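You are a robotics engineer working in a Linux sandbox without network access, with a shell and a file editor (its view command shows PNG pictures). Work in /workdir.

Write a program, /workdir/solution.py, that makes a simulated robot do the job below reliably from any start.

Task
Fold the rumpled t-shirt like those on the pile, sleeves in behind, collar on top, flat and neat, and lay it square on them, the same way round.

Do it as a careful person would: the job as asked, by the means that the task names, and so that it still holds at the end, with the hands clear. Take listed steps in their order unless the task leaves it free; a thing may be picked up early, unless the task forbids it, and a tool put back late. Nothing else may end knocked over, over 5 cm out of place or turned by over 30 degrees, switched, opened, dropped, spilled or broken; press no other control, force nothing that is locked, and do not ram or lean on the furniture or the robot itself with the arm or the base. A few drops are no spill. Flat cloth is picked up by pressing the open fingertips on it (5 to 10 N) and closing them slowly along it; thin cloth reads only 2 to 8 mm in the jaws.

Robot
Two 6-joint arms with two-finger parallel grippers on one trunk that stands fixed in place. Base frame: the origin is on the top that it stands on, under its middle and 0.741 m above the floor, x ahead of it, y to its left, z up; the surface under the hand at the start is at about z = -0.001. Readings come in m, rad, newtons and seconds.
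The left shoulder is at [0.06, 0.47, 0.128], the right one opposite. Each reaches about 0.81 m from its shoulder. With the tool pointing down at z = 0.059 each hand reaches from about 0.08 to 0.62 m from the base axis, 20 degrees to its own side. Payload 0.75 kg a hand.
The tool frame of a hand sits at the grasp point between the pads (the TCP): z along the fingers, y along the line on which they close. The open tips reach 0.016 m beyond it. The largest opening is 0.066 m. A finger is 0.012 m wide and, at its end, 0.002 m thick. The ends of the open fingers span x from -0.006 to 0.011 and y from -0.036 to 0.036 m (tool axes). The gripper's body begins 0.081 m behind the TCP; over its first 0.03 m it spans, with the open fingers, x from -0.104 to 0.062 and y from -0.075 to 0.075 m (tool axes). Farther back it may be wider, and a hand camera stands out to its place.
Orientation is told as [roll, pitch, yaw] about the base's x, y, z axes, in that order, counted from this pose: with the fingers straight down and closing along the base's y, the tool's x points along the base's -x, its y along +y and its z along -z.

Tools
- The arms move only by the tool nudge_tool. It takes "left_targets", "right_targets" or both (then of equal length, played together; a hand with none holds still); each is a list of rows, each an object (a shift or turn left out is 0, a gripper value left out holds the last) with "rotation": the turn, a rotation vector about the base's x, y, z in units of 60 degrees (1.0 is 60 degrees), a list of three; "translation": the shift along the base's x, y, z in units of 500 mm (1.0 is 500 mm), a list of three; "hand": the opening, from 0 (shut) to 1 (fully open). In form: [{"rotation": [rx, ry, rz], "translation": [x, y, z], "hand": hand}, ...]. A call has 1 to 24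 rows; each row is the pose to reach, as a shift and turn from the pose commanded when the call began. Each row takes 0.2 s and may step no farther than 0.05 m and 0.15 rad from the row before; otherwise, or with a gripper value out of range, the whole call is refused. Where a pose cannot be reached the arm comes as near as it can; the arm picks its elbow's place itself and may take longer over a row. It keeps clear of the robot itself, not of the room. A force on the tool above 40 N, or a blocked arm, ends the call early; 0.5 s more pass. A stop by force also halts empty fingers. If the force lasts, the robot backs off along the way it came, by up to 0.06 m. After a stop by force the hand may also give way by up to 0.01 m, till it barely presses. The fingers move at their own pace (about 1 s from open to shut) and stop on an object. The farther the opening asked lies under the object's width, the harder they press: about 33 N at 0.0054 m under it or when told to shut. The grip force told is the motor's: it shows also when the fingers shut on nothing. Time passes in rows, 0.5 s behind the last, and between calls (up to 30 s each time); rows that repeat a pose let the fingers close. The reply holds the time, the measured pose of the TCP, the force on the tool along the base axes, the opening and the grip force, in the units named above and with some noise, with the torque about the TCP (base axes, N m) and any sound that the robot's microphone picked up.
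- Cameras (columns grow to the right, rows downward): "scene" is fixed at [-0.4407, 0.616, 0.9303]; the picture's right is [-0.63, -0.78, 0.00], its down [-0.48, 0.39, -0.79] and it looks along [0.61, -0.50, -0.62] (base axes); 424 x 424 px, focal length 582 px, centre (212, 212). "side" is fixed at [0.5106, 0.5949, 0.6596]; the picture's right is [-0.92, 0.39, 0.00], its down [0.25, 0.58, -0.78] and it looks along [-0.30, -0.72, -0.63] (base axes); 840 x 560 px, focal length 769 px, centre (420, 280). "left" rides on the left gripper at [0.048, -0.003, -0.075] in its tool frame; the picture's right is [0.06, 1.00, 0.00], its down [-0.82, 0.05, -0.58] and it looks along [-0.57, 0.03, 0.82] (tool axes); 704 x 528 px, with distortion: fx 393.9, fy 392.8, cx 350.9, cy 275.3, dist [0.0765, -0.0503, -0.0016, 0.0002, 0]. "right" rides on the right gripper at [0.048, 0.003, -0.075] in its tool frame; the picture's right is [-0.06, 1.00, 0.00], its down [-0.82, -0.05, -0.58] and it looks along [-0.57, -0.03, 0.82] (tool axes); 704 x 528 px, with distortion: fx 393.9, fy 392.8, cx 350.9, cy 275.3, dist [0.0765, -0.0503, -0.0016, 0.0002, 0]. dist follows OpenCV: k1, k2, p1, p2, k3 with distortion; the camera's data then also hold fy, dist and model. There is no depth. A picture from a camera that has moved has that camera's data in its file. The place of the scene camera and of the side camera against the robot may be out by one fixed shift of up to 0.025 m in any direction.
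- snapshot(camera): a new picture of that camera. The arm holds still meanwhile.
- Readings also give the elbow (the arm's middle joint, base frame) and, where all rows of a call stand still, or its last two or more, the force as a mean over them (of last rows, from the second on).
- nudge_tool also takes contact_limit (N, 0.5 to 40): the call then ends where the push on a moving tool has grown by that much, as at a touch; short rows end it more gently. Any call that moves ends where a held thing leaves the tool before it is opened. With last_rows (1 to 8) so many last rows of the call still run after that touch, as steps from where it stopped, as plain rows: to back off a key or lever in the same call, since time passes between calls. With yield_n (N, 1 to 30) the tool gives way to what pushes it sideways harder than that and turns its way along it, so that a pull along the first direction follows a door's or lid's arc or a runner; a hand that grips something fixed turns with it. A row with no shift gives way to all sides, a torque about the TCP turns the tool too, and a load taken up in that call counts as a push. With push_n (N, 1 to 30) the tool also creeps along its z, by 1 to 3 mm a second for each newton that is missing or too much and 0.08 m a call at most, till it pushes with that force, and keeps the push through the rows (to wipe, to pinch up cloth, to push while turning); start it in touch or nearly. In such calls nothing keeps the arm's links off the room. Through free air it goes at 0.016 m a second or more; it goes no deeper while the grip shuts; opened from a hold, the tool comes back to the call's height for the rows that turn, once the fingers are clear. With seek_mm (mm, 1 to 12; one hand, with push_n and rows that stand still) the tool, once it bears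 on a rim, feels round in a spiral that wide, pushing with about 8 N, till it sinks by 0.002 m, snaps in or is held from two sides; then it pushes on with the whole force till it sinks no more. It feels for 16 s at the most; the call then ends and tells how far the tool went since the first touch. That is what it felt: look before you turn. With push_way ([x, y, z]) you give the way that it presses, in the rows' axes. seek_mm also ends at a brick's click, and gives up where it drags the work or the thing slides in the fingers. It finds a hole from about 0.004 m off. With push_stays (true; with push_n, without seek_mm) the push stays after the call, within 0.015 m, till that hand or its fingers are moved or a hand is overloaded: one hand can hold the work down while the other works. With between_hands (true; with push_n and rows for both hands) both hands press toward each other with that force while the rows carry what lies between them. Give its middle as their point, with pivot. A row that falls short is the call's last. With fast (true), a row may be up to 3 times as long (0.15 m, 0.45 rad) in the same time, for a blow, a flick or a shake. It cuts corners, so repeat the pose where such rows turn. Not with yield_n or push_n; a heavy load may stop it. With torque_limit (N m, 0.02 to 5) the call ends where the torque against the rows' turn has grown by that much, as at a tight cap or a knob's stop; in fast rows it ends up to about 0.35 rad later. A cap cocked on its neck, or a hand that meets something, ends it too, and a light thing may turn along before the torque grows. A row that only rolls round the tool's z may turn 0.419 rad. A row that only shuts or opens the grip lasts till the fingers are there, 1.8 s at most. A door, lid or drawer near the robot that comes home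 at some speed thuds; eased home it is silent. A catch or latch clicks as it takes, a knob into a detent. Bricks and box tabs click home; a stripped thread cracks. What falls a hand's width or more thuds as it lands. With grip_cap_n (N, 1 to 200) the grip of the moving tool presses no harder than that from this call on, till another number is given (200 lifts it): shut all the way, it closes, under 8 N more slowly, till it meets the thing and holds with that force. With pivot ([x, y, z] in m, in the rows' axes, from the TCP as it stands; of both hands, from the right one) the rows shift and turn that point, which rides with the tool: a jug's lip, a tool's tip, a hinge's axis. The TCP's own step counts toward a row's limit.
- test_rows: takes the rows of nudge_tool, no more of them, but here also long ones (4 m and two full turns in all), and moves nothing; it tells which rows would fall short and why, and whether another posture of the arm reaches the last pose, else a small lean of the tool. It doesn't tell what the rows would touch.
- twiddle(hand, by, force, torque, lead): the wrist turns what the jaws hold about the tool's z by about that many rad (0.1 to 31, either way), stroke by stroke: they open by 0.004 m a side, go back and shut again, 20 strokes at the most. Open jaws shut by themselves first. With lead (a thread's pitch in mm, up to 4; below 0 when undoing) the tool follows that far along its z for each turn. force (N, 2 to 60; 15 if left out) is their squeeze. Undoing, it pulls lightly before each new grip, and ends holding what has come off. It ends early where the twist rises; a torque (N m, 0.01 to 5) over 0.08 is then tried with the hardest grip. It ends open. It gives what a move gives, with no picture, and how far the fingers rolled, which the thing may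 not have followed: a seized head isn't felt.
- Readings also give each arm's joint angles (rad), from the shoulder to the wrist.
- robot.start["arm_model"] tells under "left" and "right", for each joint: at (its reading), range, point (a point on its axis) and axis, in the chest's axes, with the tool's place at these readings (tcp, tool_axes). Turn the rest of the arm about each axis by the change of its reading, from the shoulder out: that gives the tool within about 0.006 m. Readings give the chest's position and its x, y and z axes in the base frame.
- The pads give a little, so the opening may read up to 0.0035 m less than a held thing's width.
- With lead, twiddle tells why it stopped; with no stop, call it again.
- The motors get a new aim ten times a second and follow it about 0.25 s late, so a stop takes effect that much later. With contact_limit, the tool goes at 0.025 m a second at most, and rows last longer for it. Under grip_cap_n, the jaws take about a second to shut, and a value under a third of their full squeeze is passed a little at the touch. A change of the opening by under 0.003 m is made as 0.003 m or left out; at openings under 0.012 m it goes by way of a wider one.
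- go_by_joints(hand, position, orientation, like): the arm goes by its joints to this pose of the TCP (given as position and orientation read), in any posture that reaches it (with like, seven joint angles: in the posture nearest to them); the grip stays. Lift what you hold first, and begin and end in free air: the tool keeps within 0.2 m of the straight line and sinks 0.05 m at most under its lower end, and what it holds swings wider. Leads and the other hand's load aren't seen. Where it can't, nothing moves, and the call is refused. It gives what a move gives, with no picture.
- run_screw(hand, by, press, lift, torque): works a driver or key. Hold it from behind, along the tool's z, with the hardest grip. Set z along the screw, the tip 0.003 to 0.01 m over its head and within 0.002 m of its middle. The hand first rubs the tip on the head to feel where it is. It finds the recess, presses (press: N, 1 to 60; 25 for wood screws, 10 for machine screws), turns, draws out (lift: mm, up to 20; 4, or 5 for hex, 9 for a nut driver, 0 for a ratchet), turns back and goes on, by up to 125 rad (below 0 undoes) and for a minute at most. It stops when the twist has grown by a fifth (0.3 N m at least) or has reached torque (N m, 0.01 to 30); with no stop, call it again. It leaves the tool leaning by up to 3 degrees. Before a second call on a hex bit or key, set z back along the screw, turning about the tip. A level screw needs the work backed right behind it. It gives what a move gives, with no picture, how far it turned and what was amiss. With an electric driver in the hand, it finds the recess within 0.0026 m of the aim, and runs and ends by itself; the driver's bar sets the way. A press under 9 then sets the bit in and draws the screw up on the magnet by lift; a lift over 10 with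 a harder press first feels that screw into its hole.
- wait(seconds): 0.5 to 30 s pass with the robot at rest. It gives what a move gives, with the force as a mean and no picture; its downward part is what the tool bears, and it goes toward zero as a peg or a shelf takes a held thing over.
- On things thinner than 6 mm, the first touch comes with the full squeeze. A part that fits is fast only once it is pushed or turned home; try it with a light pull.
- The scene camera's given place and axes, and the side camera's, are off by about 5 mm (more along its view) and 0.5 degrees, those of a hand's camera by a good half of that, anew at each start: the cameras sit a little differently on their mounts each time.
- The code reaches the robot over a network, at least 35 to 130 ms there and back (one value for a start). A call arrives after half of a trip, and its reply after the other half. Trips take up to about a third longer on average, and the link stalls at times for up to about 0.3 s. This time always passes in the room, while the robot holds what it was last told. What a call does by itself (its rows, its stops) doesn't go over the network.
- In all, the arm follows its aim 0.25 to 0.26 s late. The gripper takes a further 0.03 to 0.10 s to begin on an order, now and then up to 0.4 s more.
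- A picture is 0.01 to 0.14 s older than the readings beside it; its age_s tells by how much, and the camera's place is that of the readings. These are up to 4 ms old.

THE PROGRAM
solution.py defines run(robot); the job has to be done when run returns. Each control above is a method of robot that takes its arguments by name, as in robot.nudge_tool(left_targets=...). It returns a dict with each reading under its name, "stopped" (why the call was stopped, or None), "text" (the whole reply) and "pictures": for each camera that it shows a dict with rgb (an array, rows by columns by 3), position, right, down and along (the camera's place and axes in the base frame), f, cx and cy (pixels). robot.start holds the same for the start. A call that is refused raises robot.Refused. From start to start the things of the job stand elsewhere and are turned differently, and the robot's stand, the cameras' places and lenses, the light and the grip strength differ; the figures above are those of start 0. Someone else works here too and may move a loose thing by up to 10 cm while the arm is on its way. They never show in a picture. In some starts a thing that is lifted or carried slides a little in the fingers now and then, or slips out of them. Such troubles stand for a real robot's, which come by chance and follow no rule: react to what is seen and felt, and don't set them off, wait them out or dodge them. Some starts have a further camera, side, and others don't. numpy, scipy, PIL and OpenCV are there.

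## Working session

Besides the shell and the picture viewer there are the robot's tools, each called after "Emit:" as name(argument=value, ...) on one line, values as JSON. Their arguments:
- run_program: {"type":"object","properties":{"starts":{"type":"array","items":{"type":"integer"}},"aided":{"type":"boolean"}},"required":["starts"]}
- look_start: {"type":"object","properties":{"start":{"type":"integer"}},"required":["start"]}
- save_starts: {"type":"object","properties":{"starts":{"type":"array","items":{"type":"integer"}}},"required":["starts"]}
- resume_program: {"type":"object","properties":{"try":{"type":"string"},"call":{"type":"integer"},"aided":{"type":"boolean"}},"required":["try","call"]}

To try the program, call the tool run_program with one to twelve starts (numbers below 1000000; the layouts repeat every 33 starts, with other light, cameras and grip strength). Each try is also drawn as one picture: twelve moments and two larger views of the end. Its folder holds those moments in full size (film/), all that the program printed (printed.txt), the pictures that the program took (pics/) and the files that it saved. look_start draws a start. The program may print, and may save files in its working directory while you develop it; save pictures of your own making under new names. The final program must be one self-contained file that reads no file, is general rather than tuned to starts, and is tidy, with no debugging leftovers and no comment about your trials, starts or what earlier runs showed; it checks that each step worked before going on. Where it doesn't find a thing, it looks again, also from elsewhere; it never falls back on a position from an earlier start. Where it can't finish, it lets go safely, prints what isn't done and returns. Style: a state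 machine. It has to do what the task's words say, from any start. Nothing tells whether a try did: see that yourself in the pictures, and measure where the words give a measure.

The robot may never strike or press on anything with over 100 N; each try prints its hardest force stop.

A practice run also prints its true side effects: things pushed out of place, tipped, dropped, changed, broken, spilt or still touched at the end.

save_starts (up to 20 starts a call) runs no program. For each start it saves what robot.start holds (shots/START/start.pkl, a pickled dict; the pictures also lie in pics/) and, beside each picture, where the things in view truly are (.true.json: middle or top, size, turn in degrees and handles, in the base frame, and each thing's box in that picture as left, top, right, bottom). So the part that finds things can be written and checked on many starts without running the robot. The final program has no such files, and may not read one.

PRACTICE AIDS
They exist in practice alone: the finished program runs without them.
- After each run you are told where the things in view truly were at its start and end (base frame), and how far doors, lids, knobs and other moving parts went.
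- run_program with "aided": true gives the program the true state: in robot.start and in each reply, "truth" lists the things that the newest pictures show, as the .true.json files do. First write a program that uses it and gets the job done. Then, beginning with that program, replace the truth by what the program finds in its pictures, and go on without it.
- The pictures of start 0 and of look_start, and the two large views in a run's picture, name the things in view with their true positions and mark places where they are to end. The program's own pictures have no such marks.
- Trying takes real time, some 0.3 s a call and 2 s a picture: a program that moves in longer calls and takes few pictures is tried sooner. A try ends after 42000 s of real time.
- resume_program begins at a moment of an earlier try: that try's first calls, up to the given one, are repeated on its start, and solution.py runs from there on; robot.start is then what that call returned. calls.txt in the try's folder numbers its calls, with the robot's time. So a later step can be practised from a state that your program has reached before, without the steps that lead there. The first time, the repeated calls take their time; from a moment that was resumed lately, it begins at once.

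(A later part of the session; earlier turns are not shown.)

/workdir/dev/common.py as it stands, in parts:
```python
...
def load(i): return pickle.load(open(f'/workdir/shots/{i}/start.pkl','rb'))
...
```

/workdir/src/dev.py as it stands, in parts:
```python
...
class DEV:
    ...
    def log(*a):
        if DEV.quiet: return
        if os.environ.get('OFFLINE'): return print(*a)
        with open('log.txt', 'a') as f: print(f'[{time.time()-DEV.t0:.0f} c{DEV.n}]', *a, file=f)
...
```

```bash
cd /workdir && cat src/b_vision.py; cat dev/show.py dev/t9.py dev/mk.sh dev/dry.py; cat dev/off.py
```

```text
# ---------------------------------------------------------------- pictures

# Where the open fingers show in a hand camera, as shares of the picture's width and height.
FINGER_OUTLINES = (np.array([[0, 0.40], [0.325, 0.30], [0.35, 0.44], [0.195, 1], [0, 1]]),
                   np.array([[1, 0.33], [0.675, 0.275], [0.66, 0.44], [0.805, 1], [1, 1]]))
REDNESS = 0.38


class Grid:
    """A map of the table: rows run along -x, columns along -y."""

    def __init__(self, low, high, step):
        self.high, self.step = np.asarray(high, float), step
        self.shape = tuple(np.round((self.high - low) / step).astype(int))

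    def points(self):
        return self.place(np.stack(np.indices(self.shape), -1))

    def place(self, cell):
        return self.high - np.asarray(cell) * self.step

    def cell(self, place):
        return (self.high - np.asarray(place)) / self.step

    def sample(self, image, place):
        cell = np.moveaxis(self.cell(place), -1, 0)
        return ndimage.map_coordinates(image, cell, order=1, mode="nearest")

    def polygon(self, corners):
        image = np.zeros(self.shape, np.uint8)
        cv2.fillPoly(image, [np.round(self.cell(corners)[:, ::-1] * 16).astype(np.int32)], 1, shift=4)
        return image > 0


def disc(radius):
    size = 2 * int(round(radius)) + 1
    return cv2.getStructuringElement(cv2.MORPH_ELLIPSE, (size, size))


def grow(mask, radius):
    change = cv2.dilate if radius > 0 else cv2.erode
    return change(mask.astype(np.uint8), disc(abs(radius))) > 0


class View:
    """A picture of a hand camera, placed by the arm's calibration."""

    def __init__(self, picture, arm, joints):
        self.picture, self.arm, self.joints = picture, arm, joints
        self.rgb = np.ascontiguousarray(picture["rgb"], np.uint8)
        place, axes = arm.forward(joints)
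        self.local_place = axes.T @ (np.asarray(picture["position"]) - place)
        self.local_axes = axes.T @ np.stack([picture[k] for k in ("right", "down", "along")], 1)
        self.free = np.full(self.rgb.shape[:2], 255, np.uint8)
        size = self.rgb.shape[1::-1]
        cv2.fillPoly(self.free, [(outline * size).astype(np.int32) for outline in FINGER_OUTLINES], 0)

    def pose(self, errors=None):
        errors = np.r_[self.arm.offsets, self.arm.mount] if errors is None else errors
        place, axes = self.arm.forward(self.joints + errors[:6])
        return place + axes @ (self.local_place + errors[9:]), axes @ rot(errors[6:9]) @ self.local_axes

    def project(self, points):
        place, axes = self.pose()
        local = ((points - place) @ axes).astype(np.float32)
        depth = np.maximum(local[..., 2], 1e-3)
        x, y = local[..., 0] / depth, local[..., 1] / depth
        c = self.picture
        k1, k2, p1, p2, k3 = (float(k) for k in c.get("dist", np.zeros(5)))
        r = np.minimum(x * x + y * y, 1.6)
        bend = 1 + r * (k1 + r * (k2 + r * k3))
        u = c["cx"] + c["f"] * (x * bend + 2 * p1 * x * y + p2 * (r + 2 * x * x))
        v = c["cy"] + c.get("fy", c["f"]) * (y * bend + p1 * (r + 2 * y * y) + 2 * p2 * x * y)
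        return np.where(r < 1.6, u, -9).astype(np.float32), v.astype(np.float32)

    def from_above(self, grid, height):
        """The picture cast on a level plane, and where it is free of the fingers."""
        u, v = self.project(np.dstack([grid.points(), np.full(grid.shape, height)]))
        return cv2.remap(self.rgb, u, v, cv2.INTER_LINEAR), cv2.remap(self.free, u, v, cv2.INTER_LINEAR) == 255

    def table_colour(self):
        rgb, free = self.from_above(Grid((-0.1, -0.6), (0.5, 0.6), 0.008), 0.0)
        pixels = rgb[free & (redness(rgb) < REDNESS)].astype(np.float32)
        if len(pixels) < 20:
            return np.full(3, 160, np.float32)
        return np.median(pixels[pixels[:, 1] >= np.percentile(pixels[:, 1], 60)], 0)


def redness(rgb):
    rgb = cv2.GaussianBlur(rgb.astype(np.float32), (0, 0), 0.8)
    r, g, b = np.moveaxis(np.log(rgb + 3), -1, 0)
    return r - g - 0.5 * np.maximum(g - b, 0)


def find_features(view):
    grid, height = Grid((-0.12, -0.45), (0.5, 0.45), 0.001), 0.03
    rgb, free = view.from_above(grid, height)
    mask = grow(free, -7) & grow(redness(rgb) > REDNESS, 12)
    green = np.log(cv2.GaussianBlur(rgb[..., 1].astype(np.float32), (0, 0), 1.0) + 10)
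    grey = np.clip((green - 2.5) * 80, 0, 255).astype(np.uint8)
    keys, codes = cv2.SIFT_create(400, contrastThreshold=0.015).detectAndCompute(grey, mask.astype(np.uint8))
    if len(keys) < 8:
        return None
    places = grid.place([k.pt[::-1] for k in keys])
    eye, axes = view.pose()
    rays = (np.c_[places, np.full(len(keys), height)] - eye) @ axes
    return places, rays, codes, np.radians([k.angle for k in keys]), np.array([k.size for k in keys])


def match_views(views):
    """Rows of: two views' numbers, and the rays under which they see one spot of cloth."""
    features, found = [find_features(view) for view in views], []
    for i, a in enumerate(features):
        for j, b in enumerate(features[:i]):
            if a is None or b is None:
                continue
            pairs = [(m.distance, m.queryIdx, m.trainIdx) for m, rival in cv2.BFMatcher().knnMatch(a[2], b[2], k=2)
                     if m.distance < 0.75 * rival.distance]
            rows = [(i, j, *a[1][u], *b[1][v]) for _, u, v in sorted(pairs)
                    if norm(a[0][u] - b[0][v]) < 0.1 and abs(wrap(a[3][u] - b[3][v])) < 0.44
                    and 0.75 < a[4][u] / b[4][v] < 1.33 and a[4][u] < 16]
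            if len(rows) >= 5:
                found += rows[:25]
    return np.array(found).reshape(-1, 8)


def calibrate(arms, views, touches):
    """Fit joint offsets and camera mounts so that the views agree and all touches are level.

    Returns the table's height and the spots that were triangulated."""
    matches = match_views(views)
    first, second = matches[:, :2].astype(int).T
    spread = np.r_[np.tile(np.r_[np.radians([0.6, 0.5, 0.5, 1.6, 1.2, 2.8, 0.25, 0.25, 0.25]), [0.002] * 3], 2), 0.006]
    usual_table = -0.005

    def errors(x, arm):
        return x[:24].reshape(2, 12)[arms.index(arm)]

    def meet(x):
        eyes, axes = map(np.array, zip(*(view.pose(errors(x, view.arm)) for view in views)))
        a = np.einsum("nij,nj->ni", axes[first], matches[:, 2:5])
        b = np.einsum("nij,nj->ni", axes[second], matches[:, 5:8])
        a, b = a / a[:, 2:], b / b[:, 2:]
        foot = eyes[first] - a * eyes[first, 2:]
        gap, slant = foot - eyes[second] + b * eyes[second, 2:], a - b
        z = np.clip(-(gap * slant).sum(1) / ((slant ** 2).sum(1) + 1e-9), -0.02, 0.075)[:, None]
        return (gap + slant * z)[:, :2], foot + a * z

    def misfit(x, scale):
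        miss = meet(x)[0]
        miss = unit(miss) * np.sqrt(np.log1p((norm(miss) / scale) ** 2))[:, None]
        level = [(tip_height(*arm.forward(q + errors(x, arm)[:6])) - usual_table - x[24]) / 0.001 for arm, q in touches]
        return np.r_[0.7 * miss.ravel(), level, x / spread]

    x = np.zeros(25)
    for scale in (0.02, 0.004, 0.0015):
        x = least_squares(misfit, x, x_scale=spread, max_nfev=12, args=(scale,)).x
    for arm in arms:
        arm.joints = arm.joints - arm.offsets + errors(x, arm)[:6]
        arm.offsets, arm.mount = errors(x, arm)[:6], errors(x, arm)[6:]
    miss, spots = meet(x)
    DEV.log('cal', len(miss), np.percentile(norm(miss), [50, 80]) * 1e3, [np.degrees(a.offsets) for a in arms], usual_table + x[24])  #DEV
    return usual_table + x[24], spots[norm(miss) < 0.002]


def tip_height(place, axes):
    """Height of the lowest corner of the shut fingertips."""
    return min((place + axes @ [x, 0, TIP])[2] for x in (-0.006, 0.011))


class Mosaic:
    """Several views joined into one map, in colours relative to the table's; a `pile` is left out."""

    def __init__(self, views, grid, height, pile=None):
        self.grid = grid
        points = grid.points()
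        colour = np.zeros(grid.shape + (3,), np.float32)
        weight = np.zeros(grid.shape, np.float32)
        red_votes, bare_votes = np.zeros(grid.shape, int), np.zeros(grid.shape, int)
        for view in views:
            rgb, free = view.from_above(grid, height)
            relative = rgb.astype(np.float32) / view.table_colour()
            red = redness(relative * 160) > REDNESS
            dark = ~red & (relative.max(2) < 0.42)
            free &= ~grow(grow(dark, -0.008 / grid.step), 0.014 / grid.step)
            eye = view.pose()[0]
            if pile is not None:
                raised = points + (eye[:2] - points) * (pile.top - height) / (eye[2] - height)
                free &= np.minimum(pile.outside(points), pile.outside(raised)) > 0.016
            red_votes += free & red
            bare_votes += free & ~grow(grow(red, 0.008 / grid.step), -0.008 / grid.step) & ~dark
            distance = np.hypot(2.0 * norm(points - eye[:2]), eye[2])
            border = cv2.distanceTransform(free.astype(np.uint8), cv2.DIST_L2, 3) * grid.step
            share = (np.minimum(border / 0.04, 1) ** 2 * (0.4 / distance) ** 8).astype(np.float32)
            colour += relative * share[..., None]
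            weight += share
        self.seen = weight > 0
        self.colour = colour / np.maximum(weight, 1e-30)[..., None]
        self.red = self.seen & (redness(self.colour * 160) > REDNESS)
        self.red_in_all = (red_votes > 0) & (bare_votes * 6 < red_votes)


def find_edges(mosaic):
    """The table's long edges as (normal, offset, whether a wall rises there)."""
    grid = mosaic.grid
    shade = np.log(cv2.GaussianBlur(mosaic.colour, (0, 0), 1.0) + 0.02)
    points = grid.points()
    plates = (points[..., 0] < PLATE_FRONT + 0.02) & (abs(points[..., 1]) > PLATE_INNER - 0.02)
    usable = grow(mosaic.seen & ~grow(mosaic.red, 0.02 / grid.step) & ~plates, -4)
    layers = (shade[..., 1], 3 * (shade[..., 0] - shade[..., 1]), 2 * (shade[..., 1] - shade[..., 2]))
    offsets, run = np.arange(0.02, 0.76, 0.003), np.arange(-0.55, 0.55, 0.01)

    def contrast(normal):
        spots = offsets[:, None, None] * normal + run[:, None] * across(normal)
        valid = grid.sample(usable.astype(np.float32), spots) > 0.99
        steps = np.array([grid.sample(layer, spots + 0.006 * normal) - grid.sample(layer, spots - 0.006 * normal)
                          for layer in layers])
        return abs((np.clip(steps, -0.15, 0.15) * valid).sum(2)).sum(0) / (valid.sum(1) + 15)

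    angles = np.radians(np.arange(-32, 32, 0.7))
    ahead = np.array([contrast(way(a)) * (offsets > 0.2) for a in angles])
    behind = np.array([contrast(-way(a)) * (offsets < 0.45) for a in angles])
    best = np.argmax(ahead.max(1) + behind.max(1))
    edges = []
    for normal, scores in ((way(angles[best]), ahead[best]), (-way(angles[best]), behind[best])):
        strong = np.flatnonzero((scores >= ndimage.maximum_filter1d(scores, 7)) & (scores > 0.7 * scores.max()))
        offset = offsets[strong[0]] if scores.max() > 0.06 else 0.25
        beyond = usable & (points @ normal > offset + 0.03) & (abs(points[..., 1]) < 0.5)
        floor = beyond.sum() > 200 and np.median(layers[1][beyond]) > 0.15
        edges.append((normal, offset, not floor))
    return edges


def blobs(mask):
    labels, count = ndimage.label(mask)
    sizes = np.bincount(labels.ravel(), minlength=count + 1)[1:]
    return [labels == k + 1 for k in np.argsort(-sizes)[:4]]


def outline_of(mask, grid):
    """The outer border of a mask, counter-clockwise."""
    contours, _ = cv2.findContours(mask.astype(np.uint8), cv2.RETR_EXTERNAL, cv2.CHAIN_APPROX_NONE)
    line = grid.place(max(contours, key=cv2.contourArea)[:, 0, ::-1])
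    return line if cv2.contourArea(line.astype(np.float32), True) > 0 else line[::-1]


class Packet:
    """A folded shirt seen from above: a rectangle whose `up` points to the collar."""

    def __init__(self, mask, printed, grid, top, roughly_up=None):
        self.top = top
        line = outline_of(mask, grid)
        _, sides, angle = cv2.minAreaRect(line.astype(np.float32))
        up = way(np.radians(angle + 90 * (sides[1] > sides[0])))
        if roughly_up is not None:
            up = max((up, -up, across(up), -across(up)), key=lambda axis: axis @ roughly_up)
        for _ in range(2):
            u, v = line @ across(up), line @ up
            middle = abs(v - (v.max() + v.min()) / 2) < 0.36 * np.ptp(v)
            flanks = [middle & (s * (u - u.mean()) > 0) for s in (-1, 1)]
            up = unit(up + np.mean([np.polyfit(v[k], u[k], 1)[0] for k in flanks]) * across(up))
        self.print_area = printed.sum() * grid.step ** 2
        if roughly_up is None and printed.any() and (grid.points()[printed].mean(0) - grid.points()[mask].mean(0)) @ up > 0:
            up = -up
        u, v = line @ across(up), line @ up
        low, high = np.percentile(np.c_[u, v], [2, 98], axis=0)
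        self.up, self.size = up, high - low + grid.step
        self.centre = (low + high) / 2 @ np.array([across(up), up])
        self.fill = mask.sum() * grid.step ** 2 / self.size.prod()

    def local(self, xy):
        return (xy - self.centre) @ np.array([across(self.up), self.up]).T

    def outside(self, xy):
        """Distance from the rectangle, below zero within it."""
        excess = abs(self.local(xy)) - self.size / 2
        return norm(np.maximum(excess, 0)) + np.minimum(excess.max(-1), 0)


def find_pile(views, top, before=None):
    """The most rectangular patch of cloth at this height, near the pile as seen `before`; or None."""
    grid = Grid((-0.25, -0.56), (0.64, 0.56), 0.002)
    red = Mosaic(views, grid, top - 0.008).red
    solid = np.any([ndimage.binary_fill_holes(grow(grow(blob, 10), -10)) for blob in blobs(red)] + [red], 0)
    found = []
    for core in blobs(grow(solid, -0.045 / grid.step)):
        mask = blobs(grow(grow(solid & grow(core, 0.066 / grid.step), -3), 3))[0]
        found.append(Packet(mask, grow(mask, -4) & ~red, grid, top))
    DEV.log('pile', [(p.centre, p.size, round(p.fill, 2), round(p.print_area * 1e4)) for p in found])  #DEV
    found = [packet for packet in found if packet.fill > 0.8 and packet.size.min() > 0.12
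             and (before is None or norm(packet.centre - before.centre) < 0.13)]
    return max(found, key=lambda packet: packet.fill, default=None)


from off import *
# show.py cols halfsize pixels files...
cols,half,n=int(sys.argv[1]),float(sys.argv[2]),int(sys.argv[3]); ims=[]
for f in sys.argv[4:]:
    E,V,st=loadst(f)
    if not V: continue
    g=Grid(*WORK_AREA,0.006); m=Mosaic(V,g,E.room.table); P=g.points(); k=m.red&(E.room.pile.outside(P)>0.03); k=blobs(k)[0] if k.any() else k
    h=0.004
    if k.sum()<200: c=E.room.pile.centre; h=0.05
    else: c=(P[k].max(0)+P[k].min(0))/2
    g=Grid(c-half,c+half,2*half/n); m=Mosaic(V,g,E.room.table+h); im=np.clip(m.colour*220,0,255).astype('u1'); draw_truth(im,g,st['truth'])
    ims.append(label(im,f.split('runs/')[-1].replace('_start',' s').replace('.pkl','')+' '+st['tag']))
tile(ims,cols)
from off import *
ims=[]
for f in sys.argv[1:]:
    E,V,st=loadst(f); S=Sight(V,E.room); M=Match(S)
    ims.append(label(draw_sight(S,E,st['truth'],M=M)[0],'%s %d l%d c%d s%.1f %s'%(f.split('start')[1].split('/')[0],M.score*1e4,M.lead*1e4,M.cover*100,M.spill*100,'U'*int(M.face_up))))
tile(ims,6)
#!/bin/sh
cd /workdir; cat src/dev.py src/[a-z]_*.py $(for f in "$@"; do echo dev/$f.py; done) > solution.py; python3 -m py_compile solution.py
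from off import *
# dry.py files: what would the job do from these marks
for f in sys.argv[1:]:
    J,V,st=loadst(f,Job); print('==',f)
    if 'job' not in st:
        T=st['truth']; m={}
        if st['tag']=='strip': m=dict(held=[np.array(T['own_corners'][3][:2])])
        if st['tag'] in('waist','pull','side1','side2'): m=dict(collar_way=np.array([-1.,0]),folded_sides={'side1':[1],'side2':[1,-1]}.get(st['tag'],[]))
        st['job']=dict(memory=m,height=0.005+0.004*len(m.get('folded_sides',[])))
    s=DEV.adopt(J,V,st); J.look_at_pile=lambda:V
    import off; off.find_pile=lambda V,t,p=None:p
    try:
        while s: print(s.__name__,end=' '); s=s()
    except StopAsyncIteration: pass
    except Trouble as t: print('TROUBLE',t)
import os,sys,pickle,glob,json
os.environ['OFFLINE']='1'
src=''.join(open(f).read() for f in ['/workdir/src/dev.py']+sorted(glob.glob('/workdir/src/[a-z]_*.py')))
open('/tmp/sol_all.py','w').write(src); exec(compile(src,'/tmp/sol_all.py','exec'))
def mkviews(raw,arms=None,cal=True):
    arms=arms or (Arm('left',1),Arm('right',-1)); out=[]
    for p,n,q,off,mount in raw:
        a=arms[n=='right']; a.joints=q
        if cal: a.offsets,a.mount=off,mount
        p=dict(p); p['rgb']=cv2.imdecode(p['rgb'],1); out.append(View(p,a,q))
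    return arms,out
def tile(ims,cols,path='/workdir/pics/m.png',scale=1):
    h=max(i.shape[0] for i in ims); w=max(i.shape[1] for i in ims)
    ims=[np.pad(i if i.ndim==3 else np.dstack([i]*3),((0,h-i.shape[0]+2),(0,w-i.shape[1]+2),(0,0))) for i in ims]
    ims+=[ims[0]*0]*(-len(ims)%cols)
    im=np.vstack([np.hstack(ims[r:r+cols]) for r in range(0,len(ims),cols)])
    if scale!=1: im=cv2.resize(im,None,fx=scale,fy=scale,interpolation=cv2.INTER_AREA)
    cv2.imwrite(path,np.ascontiguousarray(im[...,::-1]))
def label(im,t):
    im=np.ascontiguousarray(im); cv2.putText(im,str(t),(3,14),0,0.5,(0,0,0),3); cv2.putText(im,str(t),(3,14),0,0.5,(255,255,0),1); return im
def loadst(f,cls=None):
    st=pickle.load(open(f,'rb'))
    class R: start=st['reply']
    E=(cls or Eyes)(R); V=DEV.restore(E,st); return E,V,st
def px(g,p): return tuple(np.round(g.cell(np.asarray(p)[:2])[::-1]).astype(int).tolist())
def draw_truth(im,g,ts):
    if ts:
        for i,k in zip('CDABN',ts['own_corners']+[ts['neck']]): cv2.circle(im,px(g,k),2,(0,0,255),-1); cv2.putText(im,i,px(g,k),0,0.45,(0,0,160))
def layouts():
    out={}
    for s,(d,T) in pickle.load(open('/workdir/dev/layouts.pkl','rb')).items():
        r=Room(); r.__dict__.update(d)
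        if d['pile']: r.pile=Packet.__new__(Packet); r.pile.__dict__.update(d['pile'])
        out[s]=(r,T)
    return out
def draw_room(r,g):
    P=g.points(); im=np.full(g.shape+(3,),235,'u1'); im[r.on_table(P)<0]=(150,120,90)
    for n,o in r.walls: im[P@n>o]=(60,60,60)
    im[r.off_plates(P)<0]=(150,150,190); im[norm(P)<0.05]=0
    for s in (1,-1): im[norm(P-[0.06,0.47*s])<0.09]=(70,70,110)
    if r.pile: im[r.pile.outside(P)<0]=(200,60,60); cv2.line(im,px(g,r.pile.centre),px(g,r.pile.centre+0.1*r.pile.up),(255,255,255),2)
    return im
def use(*names):
    for n in names: exec(open(f'/workdir/dev/{n}.py').read(),globals())
sys.tracebacklimit=-2
def draw_sight(S,E,T=None,half=0.3,n=300,M=None):
    c=(S.cloth.max(0)+S.cloth.min(0))/2; g=Grid(c-half,c+half,2*half/n); im=np.clip(Mosaic(S.views,g,E.room.table+S.height).colour*220,0,255).astype('u1')
    if M: cv2.polylines(im,[np.array([px(g,p) for p in M.frame(*OUTLINE.T)])],True,(0,150,0))
    for p in S.outline[::4]: cv2.circle(im,px(g,p),0,(0,0,0))
    for k in S.corners:
        if k.angle<140: cv2.putText(im,'%d'%k.angle,tuple(np.add(px(g,k.tip-0.03*k.inward),(-10,4)).tolist()),0,0.35,(0,0,0))
    if M:
        for k in M.hem+M.sleeves:
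            if k: cv2.circle(im,px(g,k.tip),5,(0,200,0))
    draw_truth(im,g,T); return im,g
```

```bash
cd /workdir && for s in 1 3 4 7 20 24; do echo "=== $s"; grep -v "STATE judge\|STATE inspect\|hover\|pinch \[" runs/040_start$s/log.txt | cut -c1-190 | sed 's/array//g; s/np.float64//g' | grep -v "^\[.*\] \(cal\|pile\)" | awk '/ plan /{print $1,$2,$3,$4; next}{print}' | tr '\n' ' ' | sed 's/\[[0-9]* c[0-9]*\] //g; s/MARK/\nMARK/g'; echo; done
```

```text
=== 1
STATE find_things 
MARK 1 inspect t 116.1 match 62 9 0.21 0.006 False [False, False, False, False] STATE hang plan 0.83 
MARK 2 inspect t 153.8 match 156 37 0.43 0.004 True [True, True, False, True] STATE spread plan 0.52 
MARK 3 inspect t 199.3 match 281 273 0.76 0.004 True [True, True, True, True] STATE halve plan 3.47 
MARK 4 inspect t 242.0 half [0.324 0.227 0.225 0.209 0.201] STATE tug plan 0.07 
MARK 5 inspect t 271.1 half [0.326 0.224 0.224 0.235 0.237] STATE fold_side plan 0.07 
MARK 6 inspect t 297.9 sides [0.238 0.222] [0.123 0.124 0.122 0.124 0.124] [0.12  0.173 0.196 0.15  0.11 ] STATE fold_side plan 0.03 
MARK 7 inspect t 327.3 sides [0.175 0.22 ] [0.09  0.093 0.092 0.092 0.092] [0.089 0.093 0.094 0.092 0.092] STATE stack plan 11.74 STATE check_pile 
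MARK 8 end t 397.4 
=== 3
STATE find_things 
MARK 1 inspect t 119.8 match 59 9 0.21 0.005 False [False, False, False, False] STATE hang plan 0.81 
MARK 2 inspect t 157.5 match 174 36 0.49 0.015 True [True, True, False, False] STATE spread plan 0.83 
MARK 3 inspect t 201.3 match 311 338 0.87 0.004 True [True, True, True, True] STATE halve plan 1.73 
MARK 4 inspect t 250.2 half [0.326 0.23  0.228 0.232 0.197] STATE tug plan 0.05 
MARK 5 inspect t 282.8 half [0.326 0.23  0.227 0.234 0.232] STATE fold_side plan 0.11 
MARK 6 inspect t 319.2 sides [0.237 0.225] [0.119 0.169 0.191 0.167 0.123] [0.121 0.123 0.125 0.125 0.124] STATE fold_side plan 0.78 
MARK 7 inspect t 348.3 sides [0.172 0.222] [0.088 0.09  0.09  0.09  0.089] [0.088 0.09  0.091 0.091 0.089] STATE stack plan 3.99 STATE check_pile 
MARK 8 end t 410.7 
=== 4
STATE find_things 
MARK 1 inspect t 108.6 match 60 9 0.21 0.003 False [False, False, False, False] STATE hang plan 0.79 
MARK 2 inspect t 145.0 match 139 33 0.41 0.015 True [True, True, False, False] STATE spread plan 1.29 
MARK 3 inspect t 190.4 match 243 188 0.79 0.003 True [True, True, True, True] STATE halve plan 2.19 TROUBLE a pinch caught no cloth STATE recover 
MARK 4 inspect t 227.3 match 240 162 0.78 0.002 True [True, True, True, True] STATE halve plan 2.19 
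MARK 5 inspect t 289.2 half [0.322 0.239 0.23  0.239 0.217] STATE tug plan 0.09 
MARK 6 inspect t 342.3 half [0.322 0.236 0.232 0.237 0.236] STATE fold_side plan 0.11 
MARK 7 inspect t 386.2 sides [0.228 0.235] [0.114 0.163 0.192 0.183 0.138] [0.116 0.118 0.12  0.118 0.115] STATE fold_side plan 0.56 
MARK 8 inspect t 428.2 sides [0.17  0.233] [0.086 0.086 0.086 0.085 0.084] [0.087 0.089 0.09  0.089 0.086] STATE stack plan 5.35 STATE check_pile 
MARK 9 end t 478.7 
=== 7
STATE find_things 
MARK 1 inspect t 108.6 match 62 10 0.2 0.003 False [False, False, False, False] STATE hang plan 0.96 
MARK 2 inspect t 144.5 match 164 45 0.4 0.004 True [True, True, False, False] STATE spread plan 2.13 
MARK 3 inspect t 187.1 match 235 145 0.76 0.003 True [True, True, True, True] STATE halve plan 1.52 TROUBLE the shirt has been moved STATE recover 
MARK 4 inspect t 210.1 match 234 143 0.75 0.003 True [True, True, True, True] STATE halve plan 1.52 
MARK 5 inspect t 249.7 half [0.321 0.221 0.237 0.238 0.208] STATE tug plan 0.09 
MARK 6 inspect t 276.6 half [0.322 0.219 0.237 0.238 0.236] STATE fold_side plan 0.13 
MARK 7 inspect t 301.8 sides [0.252 0.232] [0.127 0.155 0.202 0.185 0.138] [0.127 0.128 0.128 0.125 0.122] STATE fold_side plan 0.36 
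MARK 8 inspect t 345.3 sides [0.172 0.229] [0.087 0.088 0.086 0.081 0.079] [0.088 0.09  0.091 0.088 0.085] STATE stack plan 1.96 STATE check_pile 
MARK 9 end t 402.2 
=== 20
STATE find_things 
MARK 1 inspect t 125.3 match 54 4 0.2 0.007 False [False, False, False, False] STATE hang plan 0.92 
MARK 2 inspect t 163.6 match 159 22 0.4 0.006 True [True, True, False, False] STATE spread plan 1.34 
MARK 3 inspect t 238.8 match 307 331 0.8 0.001 True [True, True, True, True] STATE halve plan 1.72 
MARK 4 inspect t 284.6 half [0.315 0.228 0.229 0.239 0.196] STATE tug plan 0.12 
MARK 5 inspect t 321.2 half [0.319 0.226 0.223 0.242 0.238] STATE fold_side plan 0.15 
MARK 6 inspect t 348.8 sides [0.241 0.226] [0.121 0.182 0.203 0.173 0.125] [0.123 0.126 0.128 0.124 0.122] STATE fold_side plan 0.43 
MARK 7 inspect t 389.6 sides [0.162 0.223] [0.082 0.083 0.08  0.078 0.074] [0.082 0.087 0.09  0.087 0.084] STATE stack plan 3.95 STATE check_pile 
MARK 8 end t 452.8 
=== 24
STATE find_things 
MARK 1 inspect t 125.7 match 58 7 0.21 0.004 False [False, False, False, False] STATE hang plan 0.84 
MARK 2 inspect t 165.8 match 149 49 0.39 0.014 True [True, True, False, True] STATE spread plan 1.03 
MARK 3 inspect t 225.9 match 292 293 0.81 0.003 True [True, True, True, True] STATE halve plan 1.98 
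MARK 4 inspect t 274.6 half [0.323 0.223 0.221 0.208 0.207] STATE tug plan 0.05 
MARK 5 inspect t 316.8 half [0.324 0.213 0.203 0.242 0.223] STATE fold_side plan 0.07 
MARK 6 inspect t 355.4 sides [0.247 0.217] [0.126 0.168 0.202 0.168 0.134] [0.124 0.123 0.121 0.121 0.119] STATE fold_side plan 0.95 
MARK 7 inspect t 395.6 sides [0.177 0.215] [0.089 0.089 0.089 0.089 0.087] [0.089 0.09  0.088 0.086 0.086] STATE stack plan 6.79 STATE check_pile 
MARK 8 end t 463.6 
```

```bash
cd /workdir && cat > dev/lg.sh <<'EOF'
#!/bin/bash
# lg.sh run starts...
r=$1; shift
for s in "$@"; do echo "=== $s"; grep -v "STATE judge\|STATE inspect\|hover\|pinch \[\|STATE recover\|STATE find_things" /workdir/runs/${r}_start$s/log.txt | cut -c1-190 | sed 's/array//g; s/np.float64//g; s/True/T/g; s/False/F/g; s/, //g; s/STATE //' | grep -v "^\[.*\] \(cal\|pile\) " | awk '/ plan /{print $1,$2,$4; next} /MARK/{print "MARK"$4, $2; next} {print}' | tr '\n' ' ' | sed 's/\[[0-9]* c[0-9]*\] //g; s/MARK/\nM/g; s/ 0\./ ./g; s/\[0\./[./g'; echo; done
EOF
chmod +x dev/lg.sh; dev/lg.sh 040 0 9 13 14 31 2 | cut -c1-330
```

```text
=== 0

M1 c61] match 59 9 .2 .006 F [FFFF] hang .95 
M2 c84] match 119 31 .46 .0 T [TFTF] spread .41 
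M3 c108] match 179 75 .6 .002 F [TTTF] spread .38 
M4 c133] match 222 92 .73 .001 F [TTTT] turn_round inf 2.91 
M5 c155] match 100 9 .35 .012 F [FFFT] spread 1.03 
M6 c186] match 104 8 .37 .01 F [TFTF] spread .5 
M7 c210] match 169 34 .54 .0 F [TFTF] spread .39 
M8 c235] match 104 18 .57 .001 F [TFFT] hang 1.18 
M9 c258] match 88 6 .38 .018 F [TFFF] spread .48 
M10 c283] match 147 58 .57 .013 F [TTTF] spread .36 
M11 c308] match 194 71 .69 .007 F [TTTT] turn_round inf 3.37 
M12 c330] match 109 25 .4 .028 T [TTFF] spread .93 
M13 c355] match 273 253 .75 .006 T [TTTT] halve 1.58 
M14 c378] half [.323 .221 .226 .244 .213] tug .05 
M15 c400] half [.325 .221 .223 .245 .223] fold_side .05 
=== 9

M1 c61] match 63 10 .2 .005 F [FFFF] hang .88 
M2 c82] match 128 9 .47 .002 T [TFFF] spread .41 
M3 c106] match 242 180 .72 .017 T [TFTF] spread .32 
M4 c130] match 152 43 .56 .015 F [TTTF] spread .37 
M5 c155] match 236 111 .72 .0 F [TTTT] turn_round inf 3.33 
M6 c177] match 95 19 .33 .004 F [FFTF] spread 1.05 
M7 c202] match 133 11 .55 .004 T [TTTF] spread .3 
M8 c226] match 239 133 .82 .0 F [TTTT] turn_round inf 3.22 
M9 c248] match 97 3 .44 .004 F [TFFF] spread .71 
M10 c273] match 222 135 .75 .003 F [TTTF] spread .3 
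M11 c297] match 236 120 .75 .001 T [TTTT] halve 1.14 
M12 c321] half [.315 .224 .229 .203 .174] tug .12 TROUBLE a pinch caught no cloth 
M13 c343] half [.316 .222 .225 .213 .173] relay 1.12 
M14 c367] half [.319 .235 .235 .208 .184] tug .16 
M15 c390] half [.318 .228 .229 .217 .247] fold_side .12 
=== 13

M1 c61] match 58 8 .21 .004 F [FFFF] hang .97 
M2 c82] match 150 31 .45 .023 T [TTFF] spread 1.69 
M3 c108] match 246 133 .76 .004 T [TTTT] halve 1.62 TROUBLE the cloth slippedor an arm was stopped 
M4 c135] match 118 16 .35 .001 F [TFFF] spread 2.32 
M5 c158] match 218 115 .61 .0 T [FTFT] spread 1.89 
M6 c187] match 110 7 .48 .012 F [FFFF] spread hang 1.92 
M7 c208] match 106 6 .33 .009 T [TTFF] spread 2.43 
M8 c232] match 215 124 .68 .0 T [TTTF] spread 1.98 
M9 c256] match 148 7 .64 .006 F [TTTT] turn_round inf 1.31 
M10 c279] match 126 19 .35 .003 T [FTFF] spread 2.54 
M11 c303] match 243 149 .73 .003 T [TTTT] halve 1.64 
M12 c327] half [.319 .217 .209 .236 .202] tug .09 
M13 c350] half [.322 .216 .208 .239 .235] fold_side .08 
M14 c370] sides [.236 .213] [.119 .182 .199 .161 .117] [.12  .126 .127 .127 .124] fold_side 1.1 
M15 c389] sides [.162 .21 ] [.083 .088 .089 .086 .084] [.083 .09  .092 .09  .086] stack 3.08 
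=== 14

M1 c62] match 60 8 .21 .004 F [FFFF] hang .87 
M2 c83] match 162 29 .47 .016 T [TTFF] spread .92 
M3 c115] match 309 338 .85 .004 T [TTTT] halve 1.16 
M4 c139] half [.328 .217 .223 .252 .198] tug .03 
M5 c162] half [.328 .213 .22  .249 .222] fold_side .08 
M6 c182] sides [.289 .214] [.171 .192 .211 .149 .121] [.146 .145 .142 .138 .135] start_over hang 1.74 
M7 c206] match 107 39 .36 .001 T [TFFF] spread 1.62 
M8 c232] match 218 87 .8 .005 F [TTTT] turn_round inf 1.84 
M9 c256] match 88 8 .4 .025 T [FFFT] spread 1.51 
M10 c283] match 179 57 .64 .003 F [TTTF] spread 1.03 
M11 c309] match 218 87 .74 .004 F [TTTT] turn_round inf 1.87 
M12 c333] match 91 9 .37 .004 F [FTFT] spread 1.31 
M13 c360] match 193 61 .58 .025 T [TTTF] spread 1.02 
M14 c384] match 147 62 .68 .035 F [TFTF] spread .86 
M15 c410] match 184 88 .61 .004 F [TTTF] hang 1.66 
=== 31

M1 c61] match 60 9 .21 .006 F [FFFF] hang 1.04 
M2 c79] match 143 48 .43 .015 T [TTFF] spread 2.3 
M3 c102] match 250 174 .75 .004 T [TTTT] halve 8.43 
M4 c125] half [.325 .225 .228 .201 .193] tug .11 
M5 c147] half [.326 .221 .225 .212 .25 ] fold_side .15 
M6 c166] sides [.244 .221] [.123 .125 .123 .12  .121] [.123 .187 .208 .17  .123] fold_side .05 
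M7 c185] sides [.175 .22 ] [.089 .091 .089 .088 .088] [.088 .09  .089 .088 .085] stack inf start_over hang 1.13 TROUBLE a pinch caught no cloth 
M8 c228] match 89 1 .26 .0 F [FFFF] hang 1.13 TROUBLE a pinch caught no cloth 
M9 c246] match 89 1 .26 .0 F [FFFF] hang 1.12 
M10 c265] match 94 3 .36 .008 F [FFFF] spread 2.5 
M11 c288] match 140 28 .52 .003 F [TFTF] spread 2.72 TROUBLE a pinch caught no cloth 
M12 c309] match 137 22 .52 .005 F [TFTF] spread 2.81 
M13 c332] match 93 3 .39 .023 F [FFFT] spread 2.05 
M14 c359] match 90 6 .3 .012 F [TFFF] hang 1.18 
M15 c378] match 79 7 .32 .015 F [FFFT] spread 2.4 
=== 2

M1 c63] match 61 7 .2 .006 F [FFFF] hang 1.06 
M2 c84] match 157 43 .41 .012 T [TTFF] spread 11.19 
M3 c115] match 4 0 .01 .0 F [FFFF] spread hang TROUBLE no corner of the shirt is in reach TROUBLE the shirt is not to be seen TROUBLE the shirt is not to be seen TROUBLE the shirt is not to be seen CRASH Traceback (most recent call last):   File "solution.py"line 87in g     try: f(DEV.Spy(robot))          ~^^^^^^^^^^^^^^^^   Fil
```

```bash
cd /workdir && tail -15 runs/040_start2/log.txt | cut -c1-200; ls runs/040_start1; cd dev && python3 show.py 6 0.17 260 ../runs/040_start1/st07.pkl ../runs/040_start3/st07.pkl ../runs/040_start4/st08.pkl ../runs/040_start7/st08.pkl ../runs/040_start20/st07.pkl ../runs/040_start24/st07.pkl ../runs/040_start1/st08.pkl ../runs/040_start3/st08.pkl ../runs/040_start4/st09.pkl ../runs/040_start7/st09.pkl ../runs/040_start20/st08.pkl ../runs/040_start24/st08.pkl
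```

```text
    Job(robot).work()
    ~~~~~~~~~~~~~~~^^
  File "solution.py", line 1559, in work
    state = state()
  File "solution.py", line 1585, in inspect
    ends, memory.ends = memory.ends or self.find_shirt(), None
                                       ~~~~~~~~~~~~~~~^^
  File "solution.py", line 1016, in find_shirt
    return Sight(self.overview(), self.room).ends()
           ~~~~~^^^^^^^^^^^^^^^^^^^^^^^^^^^^
  File "solution.py", line 1140, in __init__
    self.mask = blobs(grow(grow(self.mask & low, -1), 1))[0]
                ~~~~~~~~~~~~~~~~~~~~~~~~~~~~~~~~~~~~~~~~~^^^
IndexError: list index out of range

calls.txt
film
film.png
log.txt
moves.txt
pics
plan01.pkl
plan02.pkl
plan03.pkl
plan04.pkl
plan05.pkl
plan06.pkl
plan07.pkl
printed.txt
solution.py
st01.pkl
st02.pkl
st03.pkl
st04.pkl
st05.pkl
st06.pkl
st07.pkl
st08.pkl
```

View /workdir/pics/m.png

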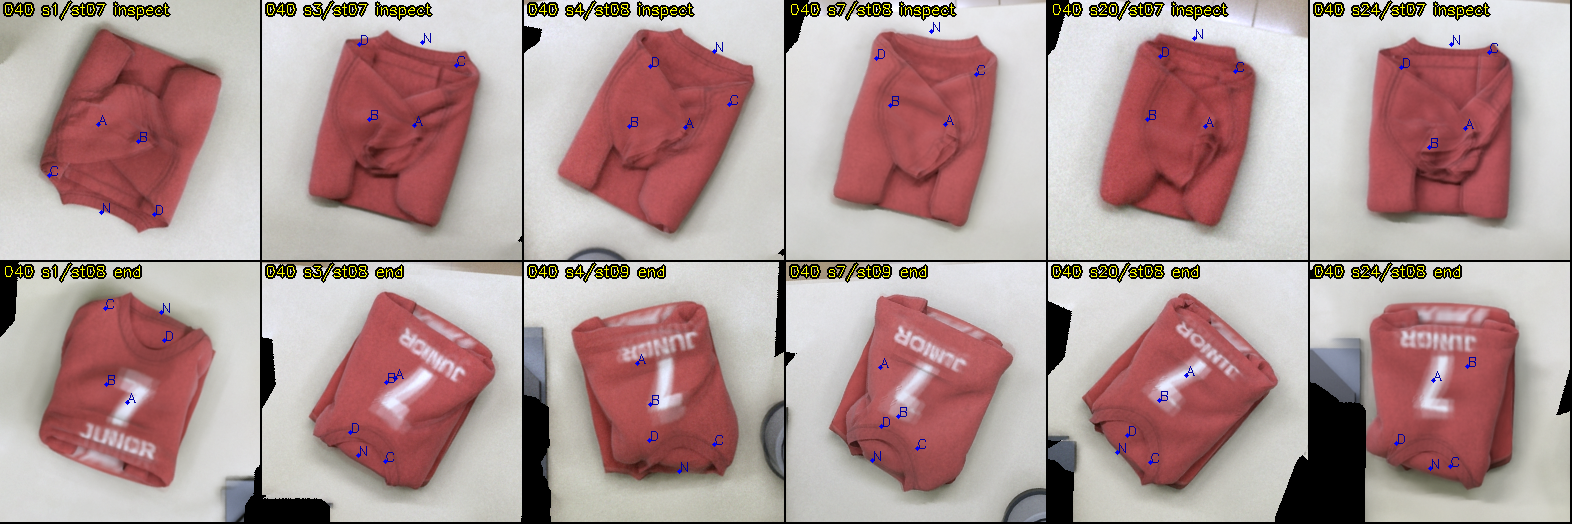

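```bash
cd /workdir && ls runs/040_start1/film; python3 -c "
import pickle
for s,k in ((1,8),(3,8),(4,9),(7,9),(20,8),(24,8)):
    st=pickle.load(open(f'runs/040_start{s}/st{k:02d}.pkl','rb')); print(s,st['truth'])
" | cut -c1-900
```

```text
00_0s.png
01_27s.png
02_43s.png
03_65s.png
04_84s.png
05_116s.png
06_140s.png
07_180s.png
08_219s.png
09_275s.png
10_327s.png
11_397s.png
1 {'name': 'red t-shirt', 'centre': [0.298, -0.225, 0.049], 'corners': [[0.178, -0.279, 0.058], [0.368, -0.337, 0.047], [0.417, -0.178, 0.039], [0.24, -0.116, 0.05]], 'top_z': 0.078, 'own_corners': [[0.409, -0.202, 0.04], [0.367, -0.28, 0.039], [0.286, -0.232, 0.034], [0.309, -0.204, 0.034]], 'lies_open': 0.26, 'neck': [0.403, -0.276, 0.039]}
3 {'name': 'red t-shirt', 'centre': [0.32, 0.262, 0.052], 'corners': [[0.45, 0.281, 0.044], [0.264, 0.377, 0.045], [0.193, 0.245, 0.04], [0.358, 0.144, 0.051]], 'top_z': 0.081, 'own_corners': [[0.225, 0.283, 0.046], [0.263, 0.328, 0.043], [0.334, 0.27, 0.035], [0.328, 0.281, 0.057]], 'lies_open': 0.24, 'neck': [0.233, 0.318, 0.042]}
4 {'name': 'red t-shirt', 'centre': [0.083, 0.199, 0.052], 'corners': [[0.19, 0.144, 0.053], [0.159, 0.312, 0.053], [-0.028, 0.228, 0.035], [-0.016, 0.107, 0.044]], 'top_z': 0.088, 'own_corners': [[0.008, 0.128, 0.051], [0.013, 0.213, 0.052], [0.113, 0.229, 0.041], [0.06, 0.211, 0.053]], 'lies_open': 0.24, 'neck': [-0.028, 0.173, 0.034]}
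7 {'name': 'red t-shirt', 'centre': [0.205, 0.169, 0.052], 'corners': [[0.328, 0.22, 0.05], [0.133, 0.263, 0.051], [0.074, 0.159, 0.042], [0.253, 0.053, 0.051]], 'top_z': 0.09, 'own_corners': [[0.124, 0.171, 0.054], [0.152, 0.218, 0.059], [0.229, 0.219, 0.035], [0.165, 0.196, 0.052]], 'lies_open': 0.25, 'neck': [0.108, 0.23, 0.036]}
20 {'name': 'red t-shirt', 'centre': [0.235, 0.213, 0.05], 'corners': [[0.353, 0.216, 0.059], [0.194, 0.33, 0.034], [0.11, 0.26, 0.047], [0.244, 0.087, 0.051]], 'top_z': 0.08, 'own_corners': [[0.139, 0.247, 0.047], [0.174, 0.278, 0.045], [0.253, 0.2, 0.033], [0.22, 0.236, 0.053]], 'lies_open': 0.23, 'neck': [0.152, 0.291, 0.038]}
24 {'name': 'red t-shirt', 'centre': [0.097, 0.254, 0.05], 'corners': [[0.192, 0.336, 0.047], [0.02, 0.346, 0.034], [-0.024, 0.197, 0.035], [0.179, 0.154, 0.05]], 'top_z': 0.081, 'own_corners': [[-0.005, 0.239, 0.042], [0.025, 0.309, 0.058], [0.108, 0.261, 0.036], [0.126, 0.217, 0.033]], 'lies_open': 0.24, 'neck': [-0.008, 0.265, 0.035]}
```

View /workdir/runs/040_start7/film.png

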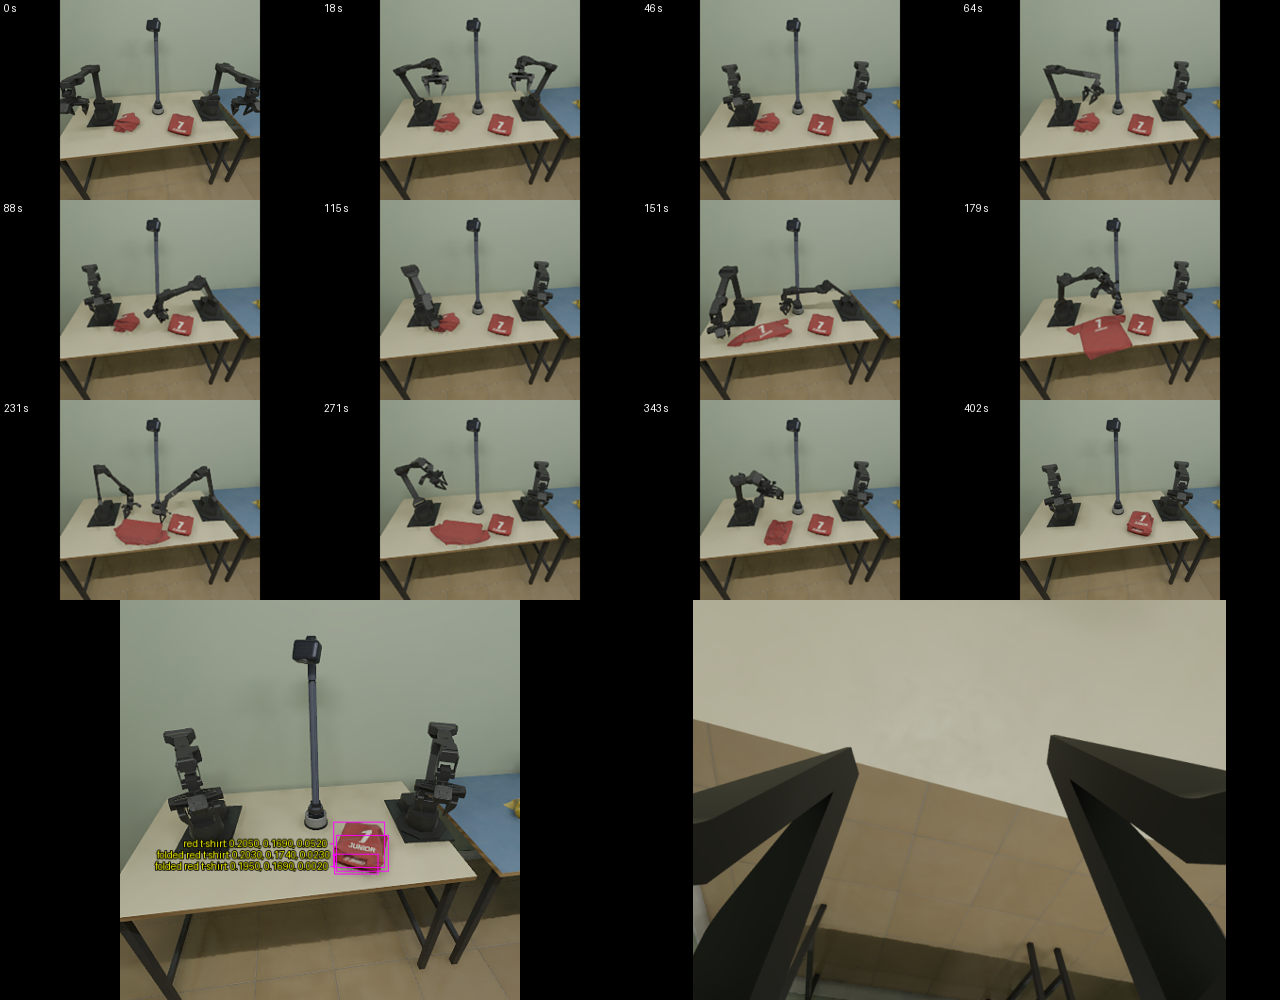

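```bash
cd /workdir && cat dev/mont.py; ls runs/040_start7/pics | tail -8; python3 -c "
from PIL import Image
print(Image.open('runs/040_start7/film/11_402s.png').size)"; python3 dev/mont.py pics/m.png 3 520 $(ls runs/040_start7/pics/*.png | tail -3) $(ls runs/040_start4/pics/*.png | tail -3)
```

```text
import sys,cv2,numpy as np,os
# mont.py out cols width files...
out,cols,w=sys.argv[1],int(sys.argv[2]),int(sys.argv[3]); ims=[]
for f in sys.argv[4:]:
    im=cv2.imread(f)
    if im is None: continue
    im=cv2.resize(im,(w,int(im.shape[0]*w/im.shape[1])),interpolation=cv2.INTER_AREA if im.shape[1]>w else cv2.INTER_CUBIC)
    t=f.replace('runs/','').replace('pics/','').replace('start','s').replace('.png','').replace('.jpg','')
    cv2.putText(im,t,(3,14),0,0.45,(0,0,0),3);cv2.putText(im,t,(3,14),0,0.45,(0,255,255),1); ims.append(im)
rows=[]
for r in range(0,len(ims),cols):
    R=ims[r:r+cols]; h=max(i.shape[0] for i in R)
    R=[np.pad(i,((0,h-i.shape[0]),(0,0),(0,0))) for i in R]; R+=[R[0]*0]*(cols-len(R)); rows.append(np.hstack(R))
cv2.imwrite(out,np.vstack(rows))
266_left.json
266_left.png
268_left.json
268_left.png
270_left.json
270_left.png
272_left.json
272_left.png
(640, 400)
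```

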